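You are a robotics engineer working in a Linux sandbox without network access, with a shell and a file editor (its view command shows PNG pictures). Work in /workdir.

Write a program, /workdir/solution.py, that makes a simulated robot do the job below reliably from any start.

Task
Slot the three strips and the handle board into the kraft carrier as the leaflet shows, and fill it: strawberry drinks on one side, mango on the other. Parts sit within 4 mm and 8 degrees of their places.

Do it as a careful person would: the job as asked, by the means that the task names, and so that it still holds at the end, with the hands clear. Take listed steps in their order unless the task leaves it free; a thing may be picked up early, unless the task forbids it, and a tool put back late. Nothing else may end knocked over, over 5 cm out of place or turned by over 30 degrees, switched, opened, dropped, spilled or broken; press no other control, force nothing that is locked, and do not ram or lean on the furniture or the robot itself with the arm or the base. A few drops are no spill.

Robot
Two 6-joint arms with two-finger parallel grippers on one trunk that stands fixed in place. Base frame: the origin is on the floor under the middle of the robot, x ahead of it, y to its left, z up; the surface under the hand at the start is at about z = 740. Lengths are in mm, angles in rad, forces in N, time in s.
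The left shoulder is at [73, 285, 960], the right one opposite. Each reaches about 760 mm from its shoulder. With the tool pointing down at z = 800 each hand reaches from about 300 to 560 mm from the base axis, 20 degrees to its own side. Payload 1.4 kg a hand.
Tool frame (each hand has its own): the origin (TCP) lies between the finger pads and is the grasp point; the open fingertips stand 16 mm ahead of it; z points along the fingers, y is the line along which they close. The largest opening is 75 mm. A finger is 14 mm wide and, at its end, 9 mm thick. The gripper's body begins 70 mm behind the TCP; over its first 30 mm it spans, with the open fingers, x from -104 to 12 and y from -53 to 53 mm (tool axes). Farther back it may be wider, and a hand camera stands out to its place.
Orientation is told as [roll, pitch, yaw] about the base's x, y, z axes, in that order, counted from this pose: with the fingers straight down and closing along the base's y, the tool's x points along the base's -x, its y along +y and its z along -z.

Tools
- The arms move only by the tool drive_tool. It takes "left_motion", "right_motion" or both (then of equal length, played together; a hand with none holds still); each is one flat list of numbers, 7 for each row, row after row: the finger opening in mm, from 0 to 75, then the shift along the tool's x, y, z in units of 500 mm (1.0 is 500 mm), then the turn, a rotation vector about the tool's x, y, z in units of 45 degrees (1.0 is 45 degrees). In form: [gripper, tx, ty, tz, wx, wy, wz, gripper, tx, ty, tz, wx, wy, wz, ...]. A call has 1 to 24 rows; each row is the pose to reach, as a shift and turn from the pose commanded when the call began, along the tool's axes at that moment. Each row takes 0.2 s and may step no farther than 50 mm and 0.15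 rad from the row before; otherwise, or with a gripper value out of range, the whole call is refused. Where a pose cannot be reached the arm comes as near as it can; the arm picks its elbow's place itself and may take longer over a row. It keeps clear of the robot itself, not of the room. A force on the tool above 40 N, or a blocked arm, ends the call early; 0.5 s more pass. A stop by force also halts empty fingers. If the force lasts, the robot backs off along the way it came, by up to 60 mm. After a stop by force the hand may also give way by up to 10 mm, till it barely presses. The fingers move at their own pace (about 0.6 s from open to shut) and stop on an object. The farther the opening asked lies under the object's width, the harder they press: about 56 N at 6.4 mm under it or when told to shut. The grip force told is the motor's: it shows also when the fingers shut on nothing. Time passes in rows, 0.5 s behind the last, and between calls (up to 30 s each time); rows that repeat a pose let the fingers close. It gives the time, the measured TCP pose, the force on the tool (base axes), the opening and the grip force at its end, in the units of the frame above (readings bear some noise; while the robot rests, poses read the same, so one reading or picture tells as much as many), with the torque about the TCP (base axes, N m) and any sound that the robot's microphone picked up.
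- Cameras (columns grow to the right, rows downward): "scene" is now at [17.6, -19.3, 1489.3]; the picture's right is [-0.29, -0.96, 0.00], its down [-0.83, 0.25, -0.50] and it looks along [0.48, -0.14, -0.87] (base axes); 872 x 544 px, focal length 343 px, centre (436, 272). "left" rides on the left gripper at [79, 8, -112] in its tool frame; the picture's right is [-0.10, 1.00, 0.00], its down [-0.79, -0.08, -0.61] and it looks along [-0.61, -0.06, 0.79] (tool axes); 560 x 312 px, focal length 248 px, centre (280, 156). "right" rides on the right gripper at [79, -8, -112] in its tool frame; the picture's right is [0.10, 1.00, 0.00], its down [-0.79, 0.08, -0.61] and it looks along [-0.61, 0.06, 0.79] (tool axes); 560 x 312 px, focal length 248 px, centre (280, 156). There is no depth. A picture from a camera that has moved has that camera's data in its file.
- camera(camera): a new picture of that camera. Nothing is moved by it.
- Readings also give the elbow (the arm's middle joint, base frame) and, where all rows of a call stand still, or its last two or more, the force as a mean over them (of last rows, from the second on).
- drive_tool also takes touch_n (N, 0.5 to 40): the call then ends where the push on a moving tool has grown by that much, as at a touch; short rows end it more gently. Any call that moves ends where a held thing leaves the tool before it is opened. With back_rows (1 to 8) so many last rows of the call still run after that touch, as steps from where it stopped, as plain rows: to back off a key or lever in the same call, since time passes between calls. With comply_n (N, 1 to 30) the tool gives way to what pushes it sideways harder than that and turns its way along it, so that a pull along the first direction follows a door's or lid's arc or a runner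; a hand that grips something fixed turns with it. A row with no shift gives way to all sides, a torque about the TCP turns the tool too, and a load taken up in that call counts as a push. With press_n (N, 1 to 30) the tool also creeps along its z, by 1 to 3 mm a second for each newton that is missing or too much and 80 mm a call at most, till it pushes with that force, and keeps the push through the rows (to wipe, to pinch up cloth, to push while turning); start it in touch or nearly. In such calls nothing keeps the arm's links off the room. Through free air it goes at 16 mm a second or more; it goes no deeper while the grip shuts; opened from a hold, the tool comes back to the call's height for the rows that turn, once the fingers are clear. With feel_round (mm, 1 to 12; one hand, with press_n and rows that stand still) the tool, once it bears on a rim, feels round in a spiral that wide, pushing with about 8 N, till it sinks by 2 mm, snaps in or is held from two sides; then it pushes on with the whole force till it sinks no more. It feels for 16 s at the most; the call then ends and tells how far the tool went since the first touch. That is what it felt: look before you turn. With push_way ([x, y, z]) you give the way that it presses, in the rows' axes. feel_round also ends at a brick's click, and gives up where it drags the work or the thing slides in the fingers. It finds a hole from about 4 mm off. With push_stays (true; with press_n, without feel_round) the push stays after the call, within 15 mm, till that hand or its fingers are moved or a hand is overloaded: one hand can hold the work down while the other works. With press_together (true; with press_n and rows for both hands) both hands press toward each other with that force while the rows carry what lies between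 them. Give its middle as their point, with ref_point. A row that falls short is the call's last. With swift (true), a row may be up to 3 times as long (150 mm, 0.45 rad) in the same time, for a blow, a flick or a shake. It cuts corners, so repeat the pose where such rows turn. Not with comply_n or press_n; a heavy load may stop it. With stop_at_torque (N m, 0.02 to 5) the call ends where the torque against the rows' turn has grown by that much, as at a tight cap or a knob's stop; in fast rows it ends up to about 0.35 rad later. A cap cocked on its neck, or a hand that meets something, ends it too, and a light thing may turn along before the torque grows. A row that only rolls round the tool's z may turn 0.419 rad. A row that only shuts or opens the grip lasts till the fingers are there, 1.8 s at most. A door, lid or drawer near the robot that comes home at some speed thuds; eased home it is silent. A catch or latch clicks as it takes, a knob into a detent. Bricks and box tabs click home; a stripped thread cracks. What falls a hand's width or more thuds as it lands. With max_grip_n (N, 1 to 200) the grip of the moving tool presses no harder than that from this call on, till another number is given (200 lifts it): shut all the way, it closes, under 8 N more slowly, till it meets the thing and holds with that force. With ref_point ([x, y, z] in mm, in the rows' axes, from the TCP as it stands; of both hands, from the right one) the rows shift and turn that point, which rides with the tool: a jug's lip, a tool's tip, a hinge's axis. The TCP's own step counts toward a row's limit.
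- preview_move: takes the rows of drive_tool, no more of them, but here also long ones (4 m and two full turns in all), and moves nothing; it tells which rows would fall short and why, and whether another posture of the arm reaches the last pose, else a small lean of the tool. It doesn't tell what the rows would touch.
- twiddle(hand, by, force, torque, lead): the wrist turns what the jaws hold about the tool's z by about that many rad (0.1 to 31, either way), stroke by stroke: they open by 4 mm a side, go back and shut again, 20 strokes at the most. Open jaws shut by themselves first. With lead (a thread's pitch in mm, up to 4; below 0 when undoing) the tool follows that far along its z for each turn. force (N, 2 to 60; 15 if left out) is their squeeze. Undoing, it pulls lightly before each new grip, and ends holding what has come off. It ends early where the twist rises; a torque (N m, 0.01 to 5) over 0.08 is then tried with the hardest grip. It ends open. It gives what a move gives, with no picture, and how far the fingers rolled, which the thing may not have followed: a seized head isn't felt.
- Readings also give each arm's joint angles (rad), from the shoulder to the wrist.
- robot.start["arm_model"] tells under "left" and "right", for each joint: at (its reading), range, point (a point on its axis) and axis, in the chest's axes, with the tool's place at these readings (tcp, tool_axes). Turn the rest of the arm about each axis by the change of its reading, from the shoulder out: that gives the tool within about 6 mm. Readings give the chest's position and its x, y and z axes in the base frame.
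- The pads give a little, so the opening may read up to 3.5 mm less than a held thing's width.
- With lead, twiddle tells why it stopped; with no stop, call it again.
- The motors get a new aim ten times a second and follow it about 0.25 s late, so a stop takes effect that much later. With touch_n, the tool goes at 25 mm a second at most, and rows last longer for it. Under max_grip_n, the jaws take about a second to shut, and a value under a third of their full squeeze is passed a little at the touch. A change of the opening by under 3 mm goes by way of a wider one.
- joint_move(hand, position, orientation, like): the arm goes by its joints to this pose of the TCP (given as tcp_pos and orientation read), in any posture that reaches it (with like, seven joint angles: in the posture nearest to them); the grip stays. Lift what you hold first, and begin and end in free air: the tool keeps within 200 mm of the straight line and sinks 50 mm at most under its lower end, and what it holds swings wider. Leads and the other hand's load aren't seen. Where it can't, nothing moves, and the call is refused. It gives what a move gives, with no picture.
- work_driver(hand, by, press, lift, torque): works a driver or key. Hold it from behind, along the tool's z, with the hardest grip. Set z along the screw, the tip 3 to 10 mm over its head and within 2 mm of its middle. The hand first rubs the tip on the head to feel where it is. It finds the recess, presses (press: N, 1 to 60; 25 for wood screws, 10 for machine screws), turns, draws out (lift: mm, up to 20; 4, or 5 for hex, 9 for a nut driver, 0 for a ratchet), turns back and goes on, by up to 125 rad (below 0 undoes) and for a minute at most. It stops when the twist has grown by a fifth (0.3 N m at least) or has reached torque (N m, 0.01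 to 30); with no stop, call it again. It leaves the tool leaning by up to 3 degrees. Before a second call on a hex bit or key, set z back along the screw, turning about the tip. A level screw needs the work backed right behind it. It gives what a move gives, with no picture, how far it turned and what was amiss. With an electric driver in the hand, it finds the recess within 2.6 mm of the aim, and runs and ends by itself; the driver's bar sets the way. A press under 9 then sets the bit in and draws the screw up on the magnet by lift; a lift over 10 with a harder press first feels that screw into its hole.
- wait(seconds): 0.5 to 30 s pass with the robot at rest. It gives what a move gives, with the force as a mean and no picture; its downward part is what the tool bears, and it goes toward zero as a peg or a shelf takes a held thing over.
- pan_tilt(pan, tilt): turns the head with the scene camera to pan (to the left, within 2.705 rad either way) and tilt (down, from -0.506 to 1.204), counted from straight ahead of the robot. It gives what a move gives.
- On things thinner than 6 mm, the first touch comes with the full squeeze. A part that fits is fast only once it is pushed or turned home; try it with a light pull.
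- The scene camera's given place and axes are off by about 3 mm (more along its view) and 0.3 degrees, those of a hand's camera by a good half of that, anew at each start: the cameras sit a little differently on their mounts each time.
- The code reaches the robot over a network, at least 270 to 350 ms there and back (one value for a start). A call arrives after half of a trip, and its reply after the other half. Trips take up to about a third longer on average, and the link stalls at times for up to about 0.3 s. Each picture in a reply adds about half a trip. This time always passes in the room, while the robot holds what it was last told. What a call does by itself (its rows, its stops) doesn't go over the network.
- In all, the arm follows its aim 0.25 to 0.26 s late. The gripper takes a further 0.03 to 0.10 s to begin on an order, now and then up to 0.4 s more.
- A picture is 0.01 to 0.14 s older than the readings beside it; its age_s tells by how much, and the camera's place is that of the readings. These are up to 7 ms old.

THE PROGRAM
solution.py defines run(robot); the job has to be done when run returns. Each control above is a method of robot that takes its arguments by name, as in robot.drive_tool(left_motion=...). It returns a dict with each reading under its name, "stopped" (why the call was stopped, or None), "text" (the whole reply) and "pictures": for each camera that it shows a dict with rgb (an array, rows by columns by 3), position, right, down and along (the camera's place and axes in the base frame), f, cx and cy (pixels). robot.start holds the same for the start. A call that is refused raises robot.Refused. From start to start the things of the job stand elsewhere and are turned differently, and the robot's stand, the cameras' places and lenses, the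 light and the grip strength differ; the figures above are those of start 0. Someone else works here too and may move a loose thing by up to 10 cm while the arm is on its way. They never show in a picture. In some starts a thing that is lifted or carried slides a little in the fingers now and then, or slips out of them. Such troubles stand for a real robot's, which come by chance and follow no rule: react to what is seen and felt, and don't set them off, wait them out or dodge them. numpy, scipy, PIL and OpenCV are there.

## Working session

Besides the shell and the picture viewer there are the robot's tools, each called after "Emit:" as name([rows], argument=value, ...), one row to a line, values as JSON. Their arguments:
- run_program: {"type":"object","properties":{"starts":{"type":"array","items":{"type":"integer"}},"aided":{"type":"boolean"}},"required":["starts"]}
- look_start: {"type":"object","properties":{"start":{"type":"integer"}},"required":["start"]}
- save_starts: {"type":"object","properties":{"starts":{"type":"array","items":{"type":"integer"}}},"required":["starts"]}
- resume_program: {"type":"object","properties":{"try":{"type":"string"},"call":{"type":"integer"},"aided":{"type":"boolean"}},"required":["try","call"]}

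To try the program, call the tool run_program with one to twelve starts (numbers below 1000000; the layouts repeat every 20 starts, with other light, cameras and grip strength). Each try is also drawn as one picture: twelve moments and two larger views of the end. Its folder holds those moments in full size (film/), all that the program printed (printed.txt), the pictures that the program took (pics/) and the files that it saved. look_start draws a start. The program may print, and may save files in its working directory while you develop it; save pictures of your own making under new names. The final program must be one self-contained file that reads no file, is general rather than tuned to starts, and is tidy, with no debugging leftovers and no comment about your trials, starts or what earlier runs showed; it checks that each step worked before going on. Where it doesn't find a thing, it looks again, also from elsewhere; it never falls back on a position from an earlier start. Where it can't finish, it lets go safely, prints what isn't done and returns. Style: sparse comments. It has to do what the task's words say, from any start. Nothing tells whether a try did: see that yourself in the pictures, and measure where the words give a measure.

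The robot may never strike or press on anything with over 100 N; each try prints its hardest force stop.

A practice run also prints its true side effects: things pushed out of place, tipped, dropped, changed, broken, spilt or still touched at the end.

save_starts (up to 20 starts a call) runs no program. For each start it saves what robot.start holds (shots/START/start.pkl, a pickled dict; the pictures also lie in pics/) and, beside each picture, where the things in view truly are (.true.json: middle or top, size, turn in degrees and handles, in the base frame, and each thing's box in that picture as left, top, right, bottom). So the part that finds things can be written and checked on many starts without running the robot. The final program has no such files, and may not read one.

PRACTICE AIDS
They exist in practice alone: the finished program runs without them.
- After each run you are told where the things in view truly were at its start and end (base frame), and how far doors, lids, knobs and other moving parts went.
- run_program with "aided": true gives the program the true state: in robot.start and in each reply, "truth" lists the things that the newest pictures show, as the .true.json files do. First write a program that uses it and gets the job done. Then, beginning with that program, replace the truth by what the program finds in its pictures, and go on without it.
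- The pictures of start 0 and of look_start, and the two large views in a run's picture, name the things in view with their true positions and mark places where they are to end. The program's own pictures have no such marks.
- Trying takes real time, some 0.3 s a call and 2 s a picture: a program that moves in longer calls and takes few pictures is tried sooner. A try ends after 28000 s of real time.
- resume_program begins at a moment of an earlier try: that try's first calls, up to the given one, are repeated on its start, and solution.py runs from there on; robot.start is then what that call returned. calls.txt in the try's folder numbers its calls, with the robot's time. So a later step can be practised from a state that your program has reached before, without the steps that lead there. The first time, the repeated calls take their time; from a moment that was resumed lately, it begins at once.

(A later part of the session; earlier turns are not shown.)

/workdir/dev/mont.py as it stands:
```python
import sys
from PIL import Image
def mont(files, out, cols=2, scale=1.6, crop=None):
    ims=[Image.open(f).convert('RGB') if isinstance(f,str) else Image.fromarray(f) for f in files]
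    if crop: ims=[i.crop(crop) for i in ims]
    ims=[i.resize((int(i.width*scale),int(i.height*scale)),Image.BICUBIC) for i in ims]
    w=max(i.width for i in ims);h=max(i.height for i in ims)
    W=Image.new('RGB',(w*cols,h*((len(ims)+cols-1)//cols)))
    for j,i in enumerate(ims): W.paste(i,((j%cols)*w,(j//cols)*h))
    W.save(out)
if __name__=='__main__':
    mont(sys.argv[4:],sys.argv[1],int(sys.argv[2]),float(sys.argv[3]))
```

```bash
cd /workdir; cat src/vis.py; cat dev/arm0.py
```

```text
class Prism:
    """Outlines in the frame's xy plane, drawn out from z0 to z1."""

    def __init__(self, loops, z0, z1, frame=np.eye(4)):
        self.loops = [np.array(l, float) for l in loops]
        self.a = np.vstack(self.loops)
        self.b = np.vstack([np.roll(l, -1, 0) for l in self.loops])
        self.z0, self.z1, self.frame = z0, z1, frame

    def edges(self, levels=None, uprights=True):
        lift = lambda P, z: np.c_[P, np.full(len(P), z)]
        E = [np.stack([lift(self.a, z), lift(self.b, z)], 1) for z in levels or (self.z0, self.z1)]
        if uprights:
            E.append(np.stack([lift(self.a, self.z0), lift(self.a, self.z1)], 1))
        return apply(self.frame, np.vstack(E))

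    def hides(self, eye, P):
        back = inverse(self.frame)
        P, eye = apply(back, P), apply(back, eye)
        d = eye - P
        d[np.abs(d[:, 2]) < 1e-6, 2] = 1e-6
        t = np.sort(np.c_[self.z0 + .02 - P[:, 2], self.z1 - .02 - P[:, 2]] / d[:, 2:], 1)
        t0, t1 = np.maximum(t[:, 0], .4 / np.linalg.norm(d, axis=1)), np.minimum(t[:, 1], 1)
        out = np.zeros(len(P), bool)
        k = np.flatnonzero(t1 > t0)
        s, u = P[k, :2] + d[k, :2] * t0[k, None], d[k, :2] * (t1 - t0)[k, None]
        e = self.b - self.a
        w = self.a[None] - s[:, None]
        den = u[:, None, 0] * e[:, 1] - u[:, None, 1] * e[:, 0]
        den[np.abs(den) < 1e-12] = 1e-12
        along = (w[..., 0] * e[:, 1] - w[..., 1] * e[:, 0]) / den
        across = (w[..., 0] * u[:, None, 1] - w[..., 1] * u[:, None, 0]) / den
        cut = (across >= 0) & (across < 1) & (along > 0)
        out[k] = (cut & (along < 1)).any(1) | (cut.sum(1) % 2 == 1)
        return out


def rectangle(w, d, x=0.0, y=0.0):
    return [(x - w / 2, y - d / 2), (x + w / 2, y - d / 2), (x + w / 2, y + d / 2), (x - w / 2, y + d / 2)]


class Shape:
    def __init__(self, solids, edges):
        self.solids, self.lines = solids, np.vstack(edges)

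    def edges(self, eye):
        return self.lines

    def hides(self, eye, P):
        return np.any([s.hides(eye, P) for s in self.solids], 0)


class View:
    """A picture with its camera; poses given to it share the frame of self.T."""

    def __init__(self, pic):
        R = np.array([pic['right'], pic['down'], pic['along']], float).T
        self.T = pose(pic['position'], Rotation.from_matrix(R).as_matrix())
        self.f, self.c = pic['f'], np.array([pic['cx'], pic['cy']]) - .5
        self.rgb = np.ascontiguousarray(pic['rgb'][..., :3])
        self.tone = np.sqrt(self.rgb.astype(np.float32) + 8) * 22
        self.size = np.array(self.rgb.shape[1::-1])
        self.free = np.ones(self.rgb.shape[:2], np.uint8)

    def pixels(self, P):
        C = apply(inverse(self.T), P)
        return C[..., :2] / np.maximum(C[..., 2:], 1.0) * self.f + self.c

    def rays(self, U):
        U = np.atleast_2d(U)
        return unit(np.c_[(U - self.c) / self.f, np.ones(len(U))] @ self.T[:3, :3].T)

    def on_level(self, U, z):
        d = self.rays(U)
        return self.T[:3, 3] + d * ((z - self.T[2, 3]) / np.minimum(d[:, 2], -1e-3))[:, None]

    def sample(self, image, U):
        flat_ = U.reshape(-1, U.shape[-2], 2).astype(np.float32)
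        out = cv2.remap(image, flat_[..., 0], flat_[..., 1], cv2.INTER_LINEAR, borderMode=cv2.BORDER_REPLICATE)
        return out.reshape(U.shape[:-1] + image.shape[2:])

    def open_at(self, U):
        inside = ((U > 2) & (U < self.size - 3)).all(-1)
        I = np.clip(np.rint(U), 0, self.size - 1).astype(int)
        return inside & (self.free[I[..., 1], I[..., 0]] > 0)

    def unhidden(self, P, bodies):
        seen = np.ones(len(P), bool)
        for shape, T in bodies:
            back = inverse(T)
            seen &= ~shape.hides(apply(back, self.T[:3, 3]), apply(back, P))
        return seen

    def marks(self, shape, T, others=(), piece=7.0):
        """Short visible pieces of the shape's edges: middles and half spans in the shape's frame."""
        E = shape.edges(apply(inverse(T), self.T[:3, 3]))
        depth = apply(inverse(self.T) @ T, E)[..., 2]
        size = np.linalg.norm(np.diff(self.pixels(apply(T, E)), axis=1)[:, 0], axis=1)
        n = np.where((depth.min(1) > 5) & (size > 2.5), np.clip(np.rint(size / piece), 1, 60), 0).astype(int)
        which = np.repeat(np.arange(len(E)), n)
        k = np.arange(len(which)) - np.repeat(np.cumsum(n) - n, n)
        span = (E[which, 1] - E[which, 0]) / n[which, None]
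        mid, half = E[which, 0] + span * (k[:, None] + .5), span * .4
        ok = np.ones(len(mid), bool)
        for s in (-1, 1):
            P = apply(T, mid + s * half)
            ok &= self.open_at(self.pixels(P))
            ok[ok] = self.unhidden(P[ok], [(shape, T), *others])
        return mid[ok], half[ok], which[ok]

    def normals(self, T, mid, half):
        U = self.pixels(apply(T, mid))
        t = self.pixels(apply(T, mid + half)) - U
        return U, t, unit(t[:, ::-1] * [-1, 1])

    def edge_profiles(self, U, t, n, reach):
        """Edge strength across each mark, in half pixels from -reach to reach."""
        s = np.arange(-2 * reach - 1, 2 * reach + 2) / 2
        grid = U[:, None, None] + np.linspace(-1, 1, 5)[:, None, None] * t[:, None, None] + s[:, None] * n[:, None, None]
        colour = self.sample(self.tone, grid).mean(1)
        colour = cv2.GaussianBlur(colour, (5, 1), .9)
        g = colour[:, 2:] - colour[:, :-2]
        grey = g.mean(-1, keepdims=True)
        strength = np.sqrt(grey[..., 0] ** 2 + 1.5 * ((g - grey) ** 2).sum(-1))
        return strength * self.open_at(grid[:, 2, 1:-1])

    def jacobian(self, T, mid, n):
        M = inverse(self.T) @ T
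        C = apply(M, mid)
        g = np.c_[n, -(n * C[:, :2]).sum(1) / C[:, 2]] * (self.f / C[:, 2:]) @ M[:3, :3]
        return np.c_[g, np.cross(mid, g)]

    def slope_maps(self):
        if not hasattr(self, 'slopes'):
            soft = cv2.GaussianBlur(self.tone, (0, 0), .7)
            gx, gy = (cv2.Sobel(soft, cv2.CV_32F, a, 1 - a) / 8 for a in (1, 0))
            maps = []
            for a in np.arange(12) * np.pi / 12:
                on = np.linalg.norm(gx * np.cos(a) + gy * np.sin(a), axis=2)
                off = np.linalg.norm(gy * np.cos(a) - gx * np.sin(a), axis=2)
                g = np.maximum(on - 1.5 * off, 0).astype(np.float32)
                g = cv2.dilate(g / (g + 12), np.ones((2, 2)))
                maps.append(cv2.GaussianBlur(g - cv2.blur(g, (15, 15)), (0, 0), 1.0))
            self.slopes = np.array(maps)
        return self.slopes


def peaks(strength, reach, keep=6):
    a, b, c = strength[:, :-2], strength[:, 1:-1], strength[:, 2:]
    height = np.where((b > a) & (b >= c) & (a > 0) & (c > 0), b, 0)
    where = (np.arange(1, strength.shape[1] - 1) + .5 * (a - c) / np.minimum(a - 2 * b + c, -1e-6)) / 2 - reach
    best = np.argsort(-height, 1)[:, :keep]
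    height = np.take_along_axis(height, best, 1)
    return np.where(height > 0, np.take_along_axis(where, best, 1), 1e3), height ** 2 / (height ** 2 + 36)


class Fit:
    def __init__(self, T, score, share, count, info):
        self.T, self.score, self.share, self.count, self.info = T, score, share, count, info


def refine(views, shape, T, prior, root, others=(), reaches=(5, 3, 2)):
    """Fits the pose T to the pictures' edges; root's columns are the one-sigma steps from prior."""
    fit = Fit(T, 0, 0, 0, np.zeros((6, 6)))
    weight = np.linalg.pinv(root)
    for reach in reaches:
        J, S, W = [], [], []
        for view in views:
            mid, half, _ = view.marks(shape, T, others)
            if len(mid):
                U, t, n = view.normals(T, mid, half)
                s, w = peaks(view.edge_profiles(U, t, n, reach), reach, min(6, 2 * reach))
                J.append(view.jacobian(T, mid, n)), S.append(s), W.append(w)
        if not J:
            return fit
        J, S, W = np.vstack(J), np.vstack(S), np.vstack(W)
        A, x0 = J @ root, weight @ unstep(inverse(prior) @ T)
        x = np.zeros(root.shape[1])
        for sigma in np.geomspace(reach * .4, .5, 8):
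            r = S - (A @ x)[:, None]
            like = W * np.exp(-.5 * (r / sigma) ** 2)
            like /= like.sum(1, keepdims=True) + .15
            sure, k = like.sum(1), .25 / sigma ** 2
            x += np.linalg.solve(k * A.T @ (A * sure[:, None]) + np.eye(len(x)), k * A.T @ (like * r).sum(1) - x0 - x)
        T = T @ step(root @ x)
        hit = (W * np.exp(-.5 * ((S - (A @ x)[:, None]) / .6) ** 2)).max(1)
        fit = Fit(T, hit.sum() - .3 * len(hit) - .5 * ((x0 + x) ** 2).sum(), hit.mean(), len(hit), J.T @ (J * sure[:, None]))
    return fit


def search(view, shape, T, root, others=(), reach=24, tries=4):
    """Finds a shape whose picture may lie up to reach pixels from where T puts it."""
    mid, half, _ = view.marks(shape, T, others, 5.0)
    if len(mid) < 6:
        return Fit(T, 0, 0, 0, np.zeros((6, 6)))
    U, t, n = view.normals(T, mid, half)
    maps, centre, found = view.slope_maps() * view.free, U.mean(0), []
    pad = reach + 40
    maps = np.pad(maps, ((0, 0), (pad, pad), (pad, pad)))
    radius = np.sqrt(((U - centre) ** 2).sum(1).mean())
    notch = min(2.5 / radius, .06)
    rolls = notch * np.arange(-int(reach / view.f / notch), int(reach / view.f / notch) + 1)
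    for roll in rolls:
        for zoom in (1 - notch, 1, 1 + notch):
            V = centre + zoom * (U - centre) @ turn(Z * roll)[:2, :2].T
            I = np.clip(np.rint(V), -39, view.size + 38).astype(int) + pad - reach
            kind = np.rint((np.arctan2(n[:, 1], n[:, 0]) + roll) / np.pi * 12).astype(int) % 12
            total = sum(maps[k, v:v + 2 * reach + 1, u:u + 2 * reach + 1] for k, (u, v) in zip(kind, I))
            for v, u in np.argwhere((total == cv2.dilate(total, np.ones((5, 5)))) & (total >= .7 * total.max())):
                found.append((total[v, u], V + (u - reach, v - reach)))
    found.sort(key=lambda f: -f[0])
    fits, used = [], []
    for _, V in found:
        if all(np.abs(V - other).mean() > 2.5 for other in used):
            used.append(V)
            G = T
            for _ in range(3):
                A = np.vstack([view.jacobian(G, mid, np.tile(e, (len(mid), 1))) for e in np.eye(2)]) @ root
                x0, k = np.linalg.pinv(root) @ unstep(inverse(T) @ G), 2.0 / len(mid)
                r = (V - view.pixels(apply(G, mid))).T.ravel()
                G = G @ step(root @ np.linalg.solve(k * A.T @ A + np.eye(len(x0)), k * A.T @ r - x0))
            fits.append(refine([view], shape, G, T, root, others, (7, 5, 3, 2)))
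            if len(fits) == tries:
                break
    return max(fits, key=lambda f: f.score)


def spread(T, about, shift, angle):
    """One-sigma steps of pose T, for a shift and a turn round the point about."""
    c = apply(inverse(T), about)
    root = np.zeros((6, 6))
    root[:3, :3], root[3:, 3:] = np.eye(3) * shift, np.eye(3) * angle
    root[:3, 3:] = np.cross(c, np.eye(3)).T * angle
    return root
import pickle
LOG=[]
def read_pose(o,h): return pose(o[h+'_tcp_pos'],Rotation.from_euler('xyz',o[h+'_orientation']).as_matrix()@DOWN)
def hand_pose(p,yaw,tilt=0): return pose(p,turn(Z*yaw)@turn(-Y*tilt)@DOWN)
class Arm:
    def __init__(s,robot,h):
        s.r,s.h=robot,h; s.chain=Chain(robot.start,h); s.off=np.zeros(6); s.grip=75.
        s.q=np.array(robot.start[h+'_joint angles'])[s.chain.used]; s.note(robot.start); s.qc=s.q.copy()
        s.band=np.array([5,11,7,5,8,7])*1e-3; s.bias=np.zeros(6)
    def note(s,o):
        s.o=o; s.read=read_pose(o,s.h); s.q=s.chain.solve(s.read,s.q)[0][0]
    def true(s): return s.chain.forward(s.q+s.off)
    def send(s,qs,**k):
        for i in range(0,len(qs),20):
            part=qs[i:i+20]; B=inverse(s.chain.forward(s.qc)); rows=[]
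            for T in s.chain.frames(part)[0]:
                d=unstep(B@T); rows+=[s.grip,*(d[:3]/500),*(d[3:]/(np.pi/4))]
            o=s.r.drive_tool(**{s.h+'_motion':[float(x) for x in rows]},**k)
            s.qc=part[-1].copy(); s.note(o); LOG.append(('drive',s.h,o,s.qc.copy()))
            if o['stopped']: print('STOP',o['stopped'])
    def go(s,T,fine=0,line=False,speed=30,learn=True,**k):
        qt,room=s.chain.solve(T); qt=qt[0]-s.off
        if room[0]<0: print('unreachable',T[:3,3],room,qt); return
        for it in range(fine+1):
            e=qt-s.q; sg=np.where(np.abs(e)>.0012,np.sign(e),0); q0=s.q.copy()
            A=s.true(); d=unstep(inverse(A)@T)
            if it and np.linalg.norm(d[:3])<.7 and np.linalg.norm(d[3:])<.007: break
            n=int(max(1,np.ceil(np.linalg.norm(d[:3])/speed),np.ceil(max(np.abs(e).max(),np.linalg.norm(d[3:]))/.1)))
            t=np.arange(1,n+1)[:,None]/n
            qs=s.chain.solve(np.array([A@step(d*x) for x in t]),q0+s.off+t*e)[0]-s.off if line else q0+t*e
            s.send(qs+s.bias+sg*s.band,**k)
            moved=(np.abs(s.q-q0)>.003)&(np.sign(s.q-q0)==sg)
            r=(s.qc-s.q-s.bias-sg*s.band)*moved*learn
            s.bias+=.25*r; s.band+=.15*sg*r
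        d=unstep(inverse(s.true())@T)
        print(s.h,'go',T[:3,3].round(0),'its',it,'err',d[:3].round(1),np.degrees(d[3:]).round(1),'bias',(s.bias*1e3).round(),'band',(s.band*1e3).round())
    def jaws(s,w,**k):
        s.grip=w; s.send(np.array([s.qc]*2),**k); print('jaws',s.o[s.h+'_gripper_width'],s.o[s.h+'_gripper_force'])
    def look(s,tag=''):
        o=s.r.camera(camera=s.h); LOG.append(('pic',s.h,o,tag,s.o,s.q.copy(),s.off.copy())); return View(o['pictures'][s.h]),o
    def calib(s,C):
        v,o=s.look('calib')
        v.free=cv2.erode((cv2.blur(v.rgb,(3,3)).astype(int)@[1,1,1]>230).astype(np.uint8)|(np.arange(312)[:,None]<100),np.ones((3,3)))
        v.T=s.true()@inverse(s.read)@v.T; H=s.true()
        f=search(v,CARRIER,C,spread(C,H[:3,3],5,.05),reach=26)
        s.off=s.chain.solve(C@inverse(f.T)@H,s.q)[0][0]-s.q
        print('calib',round(f.share,2),f.count,(s.off*1000).round())
def carrier(w=2.5,fl=2.5):
    walls=Prism([rectangle(178,91),rectangle(178-2*w,91-2*w)],0,50)
    return Shape([walls],[walls.edges([50],False),Prism([rectangle(178,91)],0,50).edges([0]),Prism([rectangle(178-2*w,91-2*w)],fl,50).edges([fl])])
CARRIER=carrier()
def truepose(T,name):
    return [flat(t['centre'][0],t['centre'][1],np.radians(t['yaw']),t['foot_top_z'][0]) for t in T if t['name']==name]
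def scene(robot,tag=''):
    o=robot.camera(camera='scene'); LOG.append(('pic','scene',o,tag)); return o
```

```bash
cd /workdir; cat dev/e4.py; cat dev/tools.py; cat tmp/all.txt | head -80
```

```text
def things(o,name,near):
    t=min((t for t in o['truth'] if t['name']==name),key=lambda t:np.linalg.norm(np.array(t['centre'])-near))
    print('   truth',name,t['centre'],t['yaw'],t['tilt']); return t
def push(A,T,depths):
    for d in depths:
        A.go(pose((0,0,-d))@T,line=True,speed=5,learn=False)
        o=A.o; print('   push',d,o[A.h+'_wrist_force'],{k:o[k] for k in set(o)-set(A.r.start) if 'allow' not in k})
def run(robot):
    try: run2(robot)
    finally: pickle.dump(LOG,open('log.pkl','wb'))
def run2(robot):
    np.set_printoptions(suppress=True,linewidth=200)
    LOG.append(('start',None,robot.start))
    L,R=Arm(robot,'left'),Arm(robot,'right'); D=np.radians
    C=truepose(robot.start['truth'],'kraft drinks carrier')[0]
    L.go(hand_pose((300,60,900),0)); L.calib(C)
    R.go(hand_pose((270,-170,900),D(0),D(10))); R.calib(C); R.jaws(0)
    for k,x in enumerate((270,315,360)):
        L.go(hand_pose((x,135,890),D(-90),D(15)),fine=1); L.calib(C)
        L.grip=20
        L.go(hand_pose((x,175,825),D(-90),D(15)),fine=1)
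        L.go(hand_pose((x,175,795),D(-90),D(15)),fine=3,line=True)
        L.jaws(0); 
        L.go(hand_pose((x,175,875),D(-90),D(15)),line=True)
        S=C@pose((43*(k-1),0,0))
        G=S@hand_pose((0,10,51+3),D(90),D(15))
        L.go(pose((0,0,60))@G,fine=1); L.calib(C)
        L.go(pose((0,0,55))@G,fine=3); v,o=L.look('hover'); t=things(o,'cross strip',S[:3,3]+[0,0,80]); print('slot',S[:3,3])
        G[:2,3]+=S[:2,3]-t['centre'][:2]
        L.go(pose((0,0,51))@G,fine=3); v,o=R.look('hover'); things(o,'cross strip',S[:3,3]+[0,0,80])
        push(L,G,[-46,-40,-25,0,6])
        v,o=L.look('in'); things(o,'cross strip',S[:3,3]); things(o,'kraft drinks carrier',S[:3,3])
        L.go(G); L.jaws(15); L.go(pose((0,0,70))@G,line=True)
        v,o=L.look('out'); things(o,'cross strip',S[:3,3]); things(o,'kraft drinks carrier',S[:3,3]); C=truepose(o['truth'],'kraft drinks carrier')[0]
    L.go(hand_pose((300,120,900),D(-90),D(15)),fine=1); L.calib(C)
    L.go(hand_pose((380,130,900),D(0),D(15))); L.look('board')
    L.grip=25
    L.go(hand_pose((438,130,890),D(-90),D(15)),fine=1); L.look('board')
    L.go(hand_pose((438,130,853),D(-90),D(15)),fine=3,line=True); L.look('board')
    L.jaws(0)
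    L.go(hand_pose((438,130,925),D(-90),D(15)),line=True); L.look('board')
    G=C@hand_pose((0,0,112),0,D(15))
    L.go(pose((0,0,70))@G,fine=1); L.calib(C); R.look('board')
    R.go(hand_pose((230,-170,900),D(10),D(15))); R.look('board')
    R.go(hand_pose((200,-150,880),D(20),D(30))); R.look('board'); scene(robot)
    R.go(hand_pose((250,-170,930),D(0),D(10))); R.look('board')
    L.go(pose((0,0,62))@G,fine=3); v,o=L.look('hover'); t=things(o,'handle board',C[:3,3]); print(C[:3,3])
    G[:2,3]+=C[:2,3]-t['centre'][:2]
    L.go(pose((0,0,58))@G,fine=3); v,o=R.look('hover'); things(o,'handle board',C[:3,3])
    push(L,G,[-52,-46,-40,-32,-25,-12,-4,0,4,8,14])
    v,o=L.look('in'); things(o,'handle board',S[:3,3]); things(o,'kraft drinks carrier',S[:3,3])
    L.go(G); L.jaws(25); L.go(pose((0,0,60))@G,line=True)
    L.go(hand_pose((290,150,920),D(-45),D(10))); L.look('done')
    L.go(hand_pose((290,250,950),0)); R.look('done'); scene(robot)

    B=np.array([257,-146,815.]); 
    R.grip=50
    R.go(hand_pose(B+[0,0,60],0,D(35)),fine=1); R.look('bottle')
    R.go(hand_pose(B+[0,0,25],0,D(35)),fine=2); R.look('bottle')
    L.go(hand_pose((250,30,930),D(-30),D(15))); L.look('grip')
    R.go(hand_pose(B+[-5,0,6],0,D(35)),fine=2); R.look('bottle'); L.look('grip')
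    R.jaws(0); R.look('bottle')
    R.go(hand_pose(B+[-5,0,80],0,D(35)),line=True); R.look('bottle'); L.look('grip')
    L.go(hand_pose((270,180,900),D(0),D(10))); L.jaws(0)
    G=C@hand_pose((64.5,-21.5-5,4+81),D(90),D(35))
    R.go(pose((0,0,70))@G,fine=2); v,o=R.look('bottle hover'); t=things(o,'mango drink',G[:3,3]+[0,0,30]); L.look('watch')
    G[:2,3]+=apply(C,(64.5,-21.5,0))[:2]-t['centre'][:2]
    R.go(pose((0,0,58))@G,fine=2); v,o=R.look('bottle hover'); t=things(o,'mango drink',G[:3,3]+[0,0,30]); L.look('watch')
    push(R,G,[-50,-42,-25,0,4]); v,o=R.look('in'); L.look('watch'); things(o,'mango drink',G[:3,3])
    R.go(G); R.jaws(34); R.go(pose((0,0,60))@G,line=True); v,o=R.look('out'); things(o,'mango drink',G[:3,3]); L.look('watch'); scene(robot)
import sys,time,pickle; sys.path.insert(0,'/workdir/dev')
from mont import mont
def rectify(view,T,xr,yr,sc=6,grid=10,gain=1.0,lines=False):
    xs=np.arange(xr[0],xr[1],1/sc);ys=np.arange(yr[1],yr[0],-1/sc)
    P=np.stack([*np.meshgrid(xs,ys),np.zeros((len(ys),len(xs)))],-1)
    U=view.pixels(apply(T,P)).astype(np.float32)
    im=cv2.remap(view.rgb,U[...,0],U[...,1],cv2.INTER_CUBIC)
    im=np.clip(255*(im/255.)**(1/gain),0,255).astype(np.uint8)
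    for x in np.arange(np.ceil(xr[0]/grid)*grid,xr[1],grid):
        cv2.putText(im,'%d'%x,(int((x-xr[0])*sc)-10,12),0,.4,(0,255,255))
        for y in np.arange(np.ceil(yr[0]/grid)*grid,yr[1],grid):
            cv2.drawMarker(im,(int(round((x-xr[0])*sc)),int(round((yr[1]-y)*sc))),(0,0,255),cv2.MARKER_CROSS,7)
            cv2.putText(im,'%d'%y,(2,int((yr[1]-y)*sc)+4),0,.4,(0,255,255))
    return im
def overlay(view,items,sc=3,gain=1.0):
    im=cv2.resize(view.rgb,None,fx=sc,fy=sc,interpolation=cv2.INTER_CUBIC)
    im=np.clip(255*(im/255.)**(1/gain),0,255).astype(np.uint8)
    for k,(shape,T) in enumerate(items):
        mid,half,_=view.marks(shape,T,[b for j,b in enumerate(items) if j!=k])
        for a,b in zip(view.pixels(apply(T,mid-half*.6)),view.pixels(apply(T,mid+half*.6))):
            cv2.line(im,tuple(np.int32(((a+.5)*sc-.5)*16)),tuple(np.int32(((b+.5)*sc-.5)*16)),[(0,0,255),(255,0,255),(0,255,255),(0,255,0)][k%4],1,cv2.LINE_AA,4)
    return im
def darkmask(v):
    g=cv2.blur(v.rgb,(3,3)).astype(int); d=((g.max(2)<95)&(g.max(2)-g.min(2)<16)&(np.arange(312)[:,None]>100)).astype(np.uint8)
    d=cv2.morphologyEx(d,cv2.MORPH_OPEN,np.ones((3,3)))
    v.free=1-cv2.dilate(d,np.ones((5,5)))
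np.set_printoptions(suppress=True,precision=2,linewidth=170)
XZ=pose((0,0,0),turn(X*np.pi/2))
===== 0 [271.7, 17.1, 967.0] [309.7, -243.9, 965.3] [-0.295, 1.051] 342.6 247.7 [-0.0, 0.0, 960.0]
   kraft drinks carrier [392.0, -45.0, 765.0] [178.0, 91.0, 50.0] -90.0 0
   cross strip [370.0, 135.0, 771.0] [84.0, 3.0, 54.0] -90.0 0
   cross strip [415.0, 135.0, 771.0] [84.0, 3.0, 54.0] -90.0 0
   cross strip [460.0, 135.0, 771.0] [84.0, 3.0, 54.0] -90.0 0
   handle board [537.0, 80.0, 798.0] [170.0, 3.0, 108.0] -90.0 2
   strawberry drink [362.0, -185.0, 782.0] [38.0, 38.0, 84.0] -90.0 0
   strawberry drink [417.0, -306.0, 782.0] [38.0, 38.0, 84.0] -98.0 0
   strawberry drink [498.0, -317.0, 782.0] [38.0, 38.0, 84.0] -32.0 0
   strawberry drink [524.0, -184.0, 782.0] [38.0, 38.0, 84.0] 15.0 0
   mango drink [380.0, -246.0, 782.0] [38.0, 38.0, 84.0] 85.0 0
   mango drink [511.0, -61.0, 782.0] [38.0, 38.0, 84.0] -149.0 0
   mango drink [483.0, -249.0, 782.0] [38.0, 38.0, 84.0] -146.0 0
   mango drink [433.0, -182.0, 782.0] [38.0, 38.0, 84.0] -93.0 0
   double-sided tape roll [395.0, -425.0, 752.0] [98.0, 98.0, 24.0] -90.0 0
   narrow hub [515.0, -450.0, 793.0] [85.0, 85.0, 56.0] -90.0 0
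   tape dispenser [424.0, -590.0, 785.0] [132.0, 160.0, 90.0] -90.0 0
===== 1 [257.5, 86.1, 1015.0] [333.7, -210.3, 965.9] [-0.122, 1.126] 404.9 247.7 [-0.3, -0.0, 960.1]
   kraft drinks carrier [290.0, 20.0, 765.0] [178.0, 91.0, 50.0] -91.0 0
   cross strip [270.0, 185.0, 771.0] [84.0, 3.0, 54.0] -90.0 0
   cross strip [315.0, 185.0, 771.0] [84.0, 3.0, 54.0] -90.0 0
   cross strip [360.0, 185.0, 771.0] [84.0, 3.0, 54.0] -90.0 0
   handle board [437.0, 130.0, 798.0] [170.0, 3.0, 108.0] -90.0 2
   strawberry drink [392.0, -19.0, 782.0] [38.0, 38.0, 84.0] 147.0 0
   strawberry drink [410.0, -266.0, 782.0] [38.0, 38.0, 84.0] 19.0 0
   strawberry drink [249.0, -268.0, 782.0] [38.0, 38.0, 84.0] -4.0 0
   strawberry drink [426.0, -92.0, 782.0] [38.0, 38.0, 84.0] -103.0 0
   mango drink [257.0, -146.0, 782.0] [38.0, 38.0, 84.0] -68.0 0
   mango drink [332.0, -158.0, 782.0] [38.0, 38.0, 84.0] -66.0 0
   mango drink [335.0, -273.0, 782.0] [38.0, 38.0, 84.0] -16.0 0
   mango drink [406.0, -153.0, 782.0] [38.0, 38.0, 84.0] 4.0 0
   narrow hub [415.0, -400.0, 793.0] [85.0, 85.0, 56.0] -90.0 0
   double-sided tape roll [295.0, -375.0, 752.0] [98.0, 98.0, 24.0] -90.0 0
   leaflet [578.0, -7.0, 873.0] [420.0, 193.0, 265.0] -90.0 0
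===== 2 [311.7, 117.5, 966.1] [257.1, -468.8, 964.0] [0.089, 1.068] 374.1 247.7 [-0.0, 0.1, 960.0]
   kraft drinks carrier [423.0, 74.0, 765.0] [178.0, 91.0, 50.0] -87.0 0
   cross strip [370.0, 235.0, 771.0] [84.0, 3.0, 54.0] -90.0 0
   cross strip [415.0, 235.0, 771.0] [84.0, 3.0, 54.0] -90.0 0
   cross strip [460.0, 235.0, 771.0] [84.0, 3.0, 54.0] -90.0 0
   handle board [537.0, 180.0, 798.0] [170.0, 3.0, 108.0] -90.0 2
   strawberry drink [421.0, -86.0, 782.0] [38.0, 38.0, 84.0] 165.0 0
   strawberry drink [577.0, -206.0, 782.0] [38.0, 38.0, 84.0] -144.0 0
   strawberry drink [365.0, -221.0, 782.0] [38.0, 38.0, 84.0] -1.0 0
   strawberry drink [520.0, -39.0, 782.0] [38.0, 38.0, 84.0] -92.0 0
   mango drink [368.0, -154.0, 782.0] [38.0, 38.0, 84.0] -79.0 0
   mango drink [311.0, 73.0, 782.0] [38.0, 38.0, 84.0] -21.0 0
   mango drink [490.0, -178.0, 782.0] [38.0, 38.0, 84.0] -30.0 0
   mango drink [483.0, -109.0, 782.0] [38.0, 38.0, 84.0] -90.0 0
   tape dispenser [424.0, -490.0, 785.0] [132.0, 160.0, 90.0] -90.0 0
   double-sided tape roll [395.0, -325.0, 752.0] [98.0, 98.0, 24.0] -90.0 0
   kraft tape roll [395.0, -655.0, 758.0] [102.0, 102.0, 36.0] -90.0 0
===== 3 [301.1, 142.5, 965.6] [311.1, -118.8, 987.8] [0.232, 1.148] 372.1 247.7 [0.1, -0.0, 959.9]
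   kraft drinks carrier [306.0, 44.0, 765.0] [178.0, 91.0, 50.0] -88.0 0
   cross strip [270.0, 235.0, 771.0] [84.0, 3.0, 54.0] -90.0 0
   cross strip [315.0, 235.0, 771.0] [84.0, 3.0, 54.0] -90.0 0
   cross strip [360.0, 235.0, 771.0] [84.0, 3.0, 54.0] -90.0 0
   handle board [437.0, 180.0, 798.0] [170.0, 3.0, 108.0] -90.0 2
   strawberry drink [402.0, 72.0, 782.0] [38.0, 38.0, 84.0] 2.0 0
   strawberry drink [369.0, -100.0, 782.0] [38.0, 38.0, 84.0] -46.0 0
   strawberry drink [328.0, -213.0, 782.0] [38.0, 38.0, 84.0] 42.0 0
   strawberry drink [220.0, -23.0, 782.0] [38.0, 38.0, 84.0] 179.0 0
   mango drink [420.0, 0.0, 782.0] [38.0, 38.0, 84.0] -53.0 0
   mango drink [255.0, -160.0, 782.0] [38.0, 38.0, 84.0] 30.0 0
   mango drink [416.0, -178.0, 782.0] [38.0, 38.0, 84.0] 94.0 0
   mango drink [485.0, -199.0, 782.0] [38.0, 38.0, 84.0] -148.0 0
   leaflet [568.0, 93.0, 873.0] [420.0, 193.0, 265.0] -91.0 0
   double-sided tape roll [295.0, -325.0, 752.0] [98.0, 98.0, 24.0] -90.0 0
   narrow hub [415.0, -350.0, 793.0] [85.0, 85.0, 56.0] -90.0 0
===== 4 [274.2, 13.8, 968.1] [284.8, -311.3, 998.9] [-0.288, 1.052] 339.6 247.7 [0.1, -0.1, 960.0]
   kraft drinks carrier [369.0, -96.0, 765.0] [178.0, 91.0, 50.0] -136.0 0
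   cross strip [320.0, 85.0, 771.0] [84.0, 3.0, 54.0] -90.0 0
   cross strip [365.0, 85.0, 771.0] [84.0, 3.0, 54.0] -90.0 0
   cross strip [410.0, 85.0, 771.0] [84.0, 3.0, 54.0] -90.0 0
   handle board [487.0, 30.0, 798.0] [170.0, 3.0, 108.0] -90.0 2
   strawberry drink [467.0, -395.0, 782.0] [38.0, 38.0, 84.0] -66.0 0
   strawberry drink [414.0, -232.0, 782.0] [38.0, 38.0, 84.0] -66.0 0
   strawberry drink [389.0, -301.0, 782.0] [38.0, 38.0, 84.0] -155.0 0
   strawberry drink [477.0, -247.0, 782.0] [38.0, 38.0, 84.0] 176.0 0
   mango drink [300.0, -315.0, 782.0] [38.0, 38.0, 84.0] 97.0 0
   mango drink [301.0, -228.0, 782.0] [38.0, 38.0, 84.0] -84.0 0
```

View /workdir/start0/pics/000_scene.png

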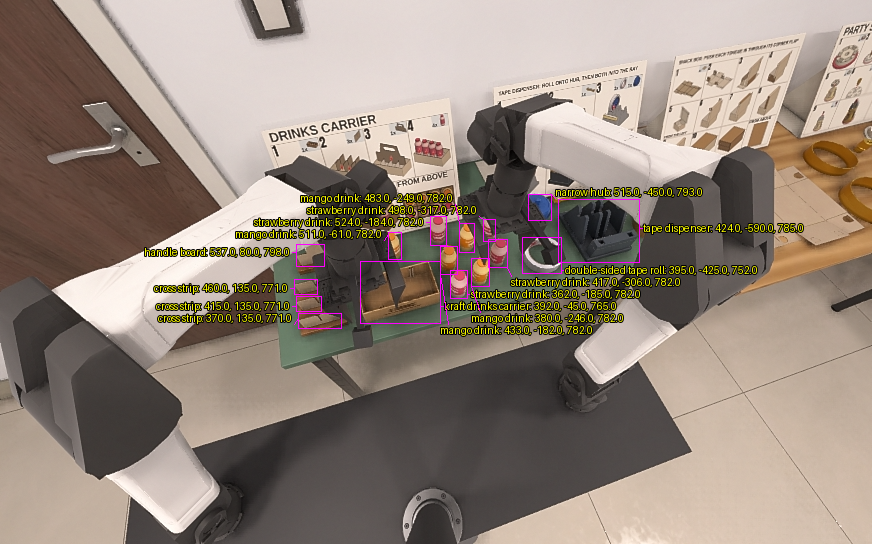

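```bash
cd /workdir; grep -v "drink \[" tmp/all.txt | grep -E "=====|carrier|board" | cut -c1-110; cat runs/008_start1/printed.txt | cut -c1-200 | tail -50; cat dev/mont.py dev/t2.py
```

```text
===== 0 [271.7, 17.1, 967.0] [309.7, -243.9, 965.3] [-0.295, 1.051] 342.6 247.7 [-0.0, 0.0, 960.0]
   kraft drinks carrier [392.0, -45.0, 765.0] [178.0, 91.0, 50.0] -90.0 0
   handle board [537.0, 80.0, 798.0] [170.0, 3.0, 108.0] -90.0 2
===== 1 [257.5, 86.1, 1015.0] [333.7, -210.3, 965.9] [-0.122, 1.126] 404.9 247.7 [-0.3, -0.0, 960.1]
   kraft drinks carrier [290.0, 20.0, 765.0] [178.0, 91.0, 50.0] -91.0 0
   handle board [437.0, 130.0, 798.0] [170.0, 3.0, 108.0] -90.0 2
===== 2 [311.7, 117.5, 966.1] [257.1, -468.8, 964.0] [0.089, 1.068] 374.1 247.7 [-0.0, 0.1, 960.0]
   kraft drinks carrier [423.0, 74.0, 765.0] [178.0, 91.0, 50.0] -87.0 0
   handle board [537.0, 180.0, 798.0] [170.0, 3.0, 108.0] -90.0 2
===== 3 [301.1, 142.5, 965.6] [311.1, -118.8, 987.8] [0.232, 1.148] 372.1 247.7 [0.1, -0.0, 959.9]
   kraft drinks carrier [306.0, 44.0, 765.0] [178.0, 91.0, 50.0] -88.0 0
   handle board [437.0, 180.0, 798.0] [170.0, 3.0, 108.0] -90.0 2
===== 4 [274.2, 13.8, 968.1] [284.8, -311.3, 998.9] [-0.288, 1.052] 339.6 247.7 [0.1, -0.1, 960.0]
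   kraft drinks carrier [369.0, -96.0, 765.0] [178.0, 91.0, 50.0] -136.0 0
   handle board [487.0, 30.0, 798.0] [170.0, 3.0, 108.0] -90.0 2
===== 5 [271.6, -10.6, 967.7] [304.3, -316.7, 965.6] [-0.248, 1.03] 428.9 247.7 [0.1, -0.0, 960.0]
   kraft drinks carrier [413.0, -79.0, 765.0] [178.0, 91.0, 50.0] -87.0 0
   handle board [537.0, 30.0, 798.0] [170.0, 3.0, 108.0] -90.0 2
===== 6 [297.6, 150.0, 965.6] [303.8, -135.8, 965.8] [0.166, 1.058] 339.1 247.7 [-0.0, -0.0, 960.0]
   kraft drinks carrier [305.0, 50.0, 765.0] [178.0, 91.0, 50.0] -90.0 0
   handle board [437.0, 180.0, 798.0] [170.0, 3.0, 108.0] -90.0 2
===== 7 [264.7, 65.9, 967.2] [328.4, -217.1, 965.6] [-0.098, 1.098] 402.6 247.7 [0.1, 0.0, 960.0]
   kraft drinks carrier [320.0, -19.0, 765.0] [178.0, 91.0, 50.0] -91.0 0
   handle board [437.0, 80.0, 798.0] [170.0, 3.0, 108.0] -90.0 2
===== 8 [314.0, 103.9, 965.7] [249.4, -480.7, 1019.3] [0.051, 1.079] 440.2 247.7 [0.1, 0.1, 960.1]
   kraft drinks carrier [442.0, 13.0, 765.0] [178.0, 91.0, 50.0] -104.0 0
   handle board [537.0, 130.0, 798.0] [170.0, 3.0, 108.0] -90.0 2
===== 9 [263.1, 73.4, 1009.8] [305.8, -132.2, 967.1] [-0.208, 1.045] 401.5 247.7 [-0.0, 0.1, 960.0]
   kraft drinks carrier [374.0, 8.0, 765.0] [178.0, 91.0, 50.0] -90.0 0
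   handle board [487.0, 130.0, 798.0] [170.0, 3.0, 108.0] -90.0 2
===== 10 [269.4, -35.0, 968.0] [278.9, -330.5, 965.4] [-0.353, 1.079] 348.1 247.7 [-0.1, 0.1, 960.0]
   kraft drinks carrier [314.0, -85.0, 765.0] [178.0, 91.0, 50.0] -72.0 0
   handle board [437.0, 30.0, 798.0] [170.0, 3.0, 108.0] -90.0 2
===== 11 [270.6, 48.3, 966.7] [277.6, -184.1, 1029.9] [-0.209, 1.012] 432.3 247.7 [-0.1, -0.0, 959.9]
   kraft drinks carrier [402.0, -19.0, 765.0] [178.0, 91.0, 50.0] -89.0 0
   handle board [537.0, 130.0, 798.0] [170.0, 3.0, 108.0] -90.0 2
===== 12 [273.7, 15.7, 968.3] [269.0, -287.2, 1011.5] [-0.192, 1.096] 329.2 247.7 [0.0, -0.2, 960.1]
   kraft drinks carrier [261.0, -89.0, 765.0] [178.0, 91.0, 50.0] -90.0 0
   handle board [437.0, 30.0, 798.0] [170.0, 3.0, 108.0] -90.0 2
===== 13 [274.1, 5.2, 967.4] [297.2, -258.8, 989.1] [0.063, 1.189] 341.6 247.7 [0.2, -0.1, 960.1]
   kraft drinks carrier [318.0, -33.0, 765.0] [178.0, 91.0, 50.0] -89.0 0
   handle board [487.0, 80.0, 798.0] [170.0, 3.0, 108.0] -90.0 2
===== 14 [270.9, 20.2, 992.2] [319.8, -230.9, 993.6] [-0.37, 1.084] 351.7 247.7 [-0.0, 0.1, 959.9]
   kraft drinks carrier [309.0, -100.0, 765.0] [178.0, 91.0, 50.0] -90.0 0
   handle board [437.0, 30.0, 798.0] [170.0, 3.0, 108.0] -90.0 2
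===== 15 [269.8, -35.0, 968.8] [285.8, -271.7, 966.5] [-0.323, 1.124] 394.6 247.7 [-0.1, -0.0, 960.0]
   kraft drinks carrier [291.0, -92.0, 765.0] [178.0, 91.0, 50.0] 126.0 0
   handle board [437.0, 30.0, 798.0] [170.0, 3.0, 108.0] -90.0 2
===== 16 [315.9, 112.6, 966.2] [266.7, -456.6, 1012.4] [0.129, 1.047] 397.8 247.7 [0.0, -0.2, 960.0]
   kraft drinks carrier [385.0, 74.0, 765.0] [178.0, 91.0, 50.0] -89.0 0
   handle board [537.0, 180.0, 798.0] [170.0, 3.0, 108.0] -90.0 2
===== 17 [319.0, 94.7, 967.5] [343.3, -192.4, 966.8] [0.105, 1.079] 411.3 247.7 [0.0, -0.0, 960.0]
   kraft drinks carrier [414.0, 14.0, 765.0] [178.0, 91.0, 50.0] 174.0 0
   handle board [487.0, 180.0, 798.0] [170.0, 3.0, 108.0] -90.0 2
===== 18 [269.3, 43.0, 967.3] [277.5, -279.5, 965.0] [-0.117, 1.094] 445.0 247.7 [0.0, -0.1, 960.3]
   kraft drinks carrier [300.0, -39.0, 765.0] [178.0, 91.0, 50.0] -103.0 0
   handle board [437.0, 80.0, 798.0] [170.0, 3.0, 108.0] -90.0 2
===== 19 [285.0, 424.6, 963.7] [232.2, -496.4, 1022.5] [-0.03, 0.899] 330.9 247.7 [-0.1, 0.1, 960.3]
   kraft drinks carrier [430.0, -55.0, 765.0] [178.0, 91.0, 50.0] -92.0 0
   handle board [587.0, 80.0, 798.0] [170.0, 3.0, 108.0] -90.0 2
left go [301.  19. 849.] its 3 err [ 1.   1.1 -0.8] [-0.2  0.3  0.1] bias [-1. -2. -0. -2.  1.  3.] band [ 3. 11.  9.  9.  7.  6.]
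   truth cross strip [296.0, 17.0, 823.0] -2.0 1
slot [291.  19. 740.]
left go [296.  21. 845.] its 3 err [ 0.7  0.1 -0.2] [0.1 0.3 0.2] bias [-1. -2. -1. -1. -0.  2.] band [ 3. 11.  8.  7.  6.  6.]
   truth cross strip [291.0, 20.0, 819.0] -2.0 2
left go [296.  21. 840.] its 0 err [0.8 0.3 1.9] [-0.3  0.3  0. ] bias [-1. -2. -1. -1. -0.  2.] band [ 3. 11.  8.  7.  6.  6.]
   push -46 [-0.5, -0.1, 4.0] {}
left go [296.  21. 834.] its 0 err [2.6 0.1 7.4] [-0.3  0.3  0.1] bias [-1. -2. -1. -1. -0.  2.] band [ 3. 11.  8.  7.  6.  6.]
   push -40 [0.7, -0.8, 6.4] {}
left go [296.  21. 819.] its 0 err [ 6.1  1.3 20.7] [-0.7  0.2 -0.3] bias [-1. -2. -1. -1. -0.  2.] band [ 3. 11.  8.  7.  6.  6.]
   push -25 [0.7, 0.2, 15.9] {}
left go [296.  21. 794.] its 0 err [12.6  3.6 42.3] [-1.3  0.6 -0.6] bias [-1. -2. -1. -1. -0.  2.] band [ 3. 11.  8.  7.  6.  6.]
   push 0 [-2.0, 3.0, 28.2] {}
left go [296.  21. 788.] its 0 err [14.   3.6 45.7] [-1.5  0.4 -0.5] bias [-1. -2. -1. -1. -0.  2.] band [ 3. 11.  8.  7.  6.  6.]
   push 6 [-2.0, 3.8, 30.2] {}
   truth cross strip [294.0, 10.0, 798.0] 2.0 29
   truth kraft drinks carrier [291.0, -31.0, 765.0] -94.0 0
left go [296.  21. 794.] its 0 err [14.6  5.8 35.2] [-1.9  0.9 -0.6] bias [ -1.  19.  -1. -24.  -0.   2.] band [ 3. 23.  8. 21.  6.  6.]
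jaws 14.9 0.0
left go [296.  21. 864.] its 0 err [-1.  -0.1 -2.5] [-0.1 -0.1 -0.1] bias [ -1.  18.  -3. -21.  -0.   2.] band [ 3. 24.  9. 22.  6.  6.]
   truth cross strip [285.0, 20.0, 791.0] 19.0 42
   truth kraft drinks carrier [286.0, -43.0, 765.0] -95.0 0
left go [360. 135. 890.] its 1 err [-0.8  0.4 -2.4] [-0.2 -0.3  0. ] bias [ -1.  17.  -4. -18.  -0.   2.] band [ 3. 25.  9. 24.  6.  6.]
calib 0.41 59 [ -12.  -64.  113. -105.  -16.   71.]
left go [360. 175. 825.] its 1 err [-1.4  1.4 -1.6] [-0.5 -0.3  0.2] bias [ -2.   7.  -2. -11.  -1.   1.] band [ 4. 21. 10. 18.  6.  6.]
left go [360. 175. 795.] its 3 err [-0.7  0.8  0.4] [-0.1 -0.3  0.1] bias [-2.  3. -2. -5. -1.  1.] band [ 4. 18. 10. 11.  6.  5.]
jaws 0.9 58.0
left go [360. 175. 875.] its 0 err [-0.5 -0.2 -0.3] [0.  0.1 0.2] bias [-1.  3. -2. -5. -1.  1.] band [ 3. 18. 10. 11.  6.  5.]
Traceback (most recent call last):
  File "solution.py", line 407, in run
    try: run2(robot)
         ~~~~^^^^^^^
  File "solution.py", line 425, in run2
    L.go(pose((0,0,60))@G,fine=1); L.calib(C)
    ~~~~^^^^^^^^^^^^^^^^^^^^^^^^^
  File "solution.py", line 374, in go
    s.send(qs+s.bias+sg*s.band,**k)
    ~~~~~~^^^^^^^^^^^^^^^^^^^^^^^^^
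  File "solution.py", line 361, in send
    o=s.r.drive_tool(**{s.h+'_motion':[float(x) for x in rows]},**k)
Refused: row 1 steps farther than a row can; nothing moved
import sys
from PIL import Image
def mont(files, out, cols=2, scale=1.6, crop=None):
    ims=[Image.open(f).convert('RGB') if isinstance(f,str) else Image.fromarray(f) for f in files]
    if crop: ims=[i.crop(crop) for i in ims]
    ims=[i.resize((int(i.width*scale),int(i.height*scale)),Image.BICUBIC) for i in ims]
    w=max(i.width for i in ims);h=max(i.height for i in ims)
    W=Image.new('RGB',(w*cols,h*((len(ims)+cols-1)//cols)))
    for j,i in enumerate(ims): W.paste(i,((j%cols)*w,(j//cols)*h))
    W.save(out)
if __name__=='__main__':
    mont(sys.argv[4:],sys.argv[1],int(sys.argv[2]),float(sys.argv[3]))
for f in ('src/geom','src/chain','src/vis','dev/arm0','dev/tools'): exec(open(f'{f}.py').read())
L=pickle.load(open('runs/005_start1/log.pkl','rb')); S=L[0][2]
ch={h:Chain(S,h) for h in('left','right')}; P=[e for e in L if e[0]=='pic']
C=truepose(S['truth'],'kraft drinks carrier')[0]
def tv(i):
    e=P[i];h=e[1];v=View(e[2]['pictures'][h]);darkmask(v);H=ch[h].forward(e[5]+e[6]);M=inverse(read_pose(e[4],h))@v.T;v.T=H@M
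    f=search(v,CARRIER,C,spread(C,H[:3,3],3,.02),reach=12); v.T=C@inverse(f.T)@v.T; print(i,f.share,f.count)
    return v,v.T@inverse(M)
if __name__=='__main__':
    v,_=tv(25);_,H=tv(23)
    F=H@pose((0,0,0),turn(X*np.pi/2))
    a=rectify(v,F,(-110,110),(-130,70),4.4,gain=2)
    v,_=tv(24)
    b=rectify(v,F,(-110,110),(-130,70),4.4,gain=2)
    v,_=tv(25);c=rectify(v,pose((291,63,830))@XZ,(-55,55),(-45,45),8.8,gain=1.6)
    v,_=tv(14);d=rectify(v,pose((315-1.5,185,771),turn(Z*np.pi/2))@XZ,(-55,55),(-45,45),8.8,gain=1.3)
    mont([a,b,c,d],'tmp/a.png',2,1)
```

```bash
cd /workdir; cat > dev/f1.py <<'E'
for f in ('src/geom','src/chain','src/vis','dev/arm0','dev/tools'): exec(open(f'{f}.py').read())
ims={'left':[],'right':[]}
for s in range(20):
    S=pickle.load(open(f'shots/{s}/start.pkl','rb'))
    for h in ims: ims[h].append(S['pictures'][h]['rgb'][...,:3])
    if s<3: print(S['pictures']['left']['f'],S['pictures']['right']['f'],S['left_gripper_width'])
g=lambda im:np.clip(255*(im/255.)**(1/1.8),0,255).astype(np.uint8)
L=pickle.load(open('runs/008_start1/log.pkl','rb')); P=[e for e in L if e[0]=='pic']
print([(i,e[1],e[3],e[4][e[1]+'_gripper_width']) for i,e in enumerate(P)])
mont([g(np.median(ims['left'],0)),g(ims['left'][3]),g(P[4][2]['pictures'][P[4][1]]['rgb']),g(P[5][2]['pictures'][P[5][1]]['rgb'])],'tmp/a.png',2,1.7)
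E
python dev/f1.py
```

```text
247.7 247.7 74.8
247.7 247.7 75.0
247.7 247.7 75.1
[(0, 'left', 'calib', 75.0), (1, 'right', 'calib', 74.8), (2, 'left', 'calib', 75.0), (3, 'left', 'calib', 0.9), (4, 'left', 'hover', 0.9), (5, 'right', 'hover', 0.1), (6, 'left', 'in', 0.9), (7, 'left', 'out', 15.1), (8, 'left', 'calib', 15.1), (9, 'left', 'calib', 1.1), (10, 'left', 'hover', 1.1), (11, 'right', 'hover', 0.1), (12, 'left', 'in', 1.1), (13, 'left', 'out', 14.9), (14, 'left', 'calib', 14.9)]
```

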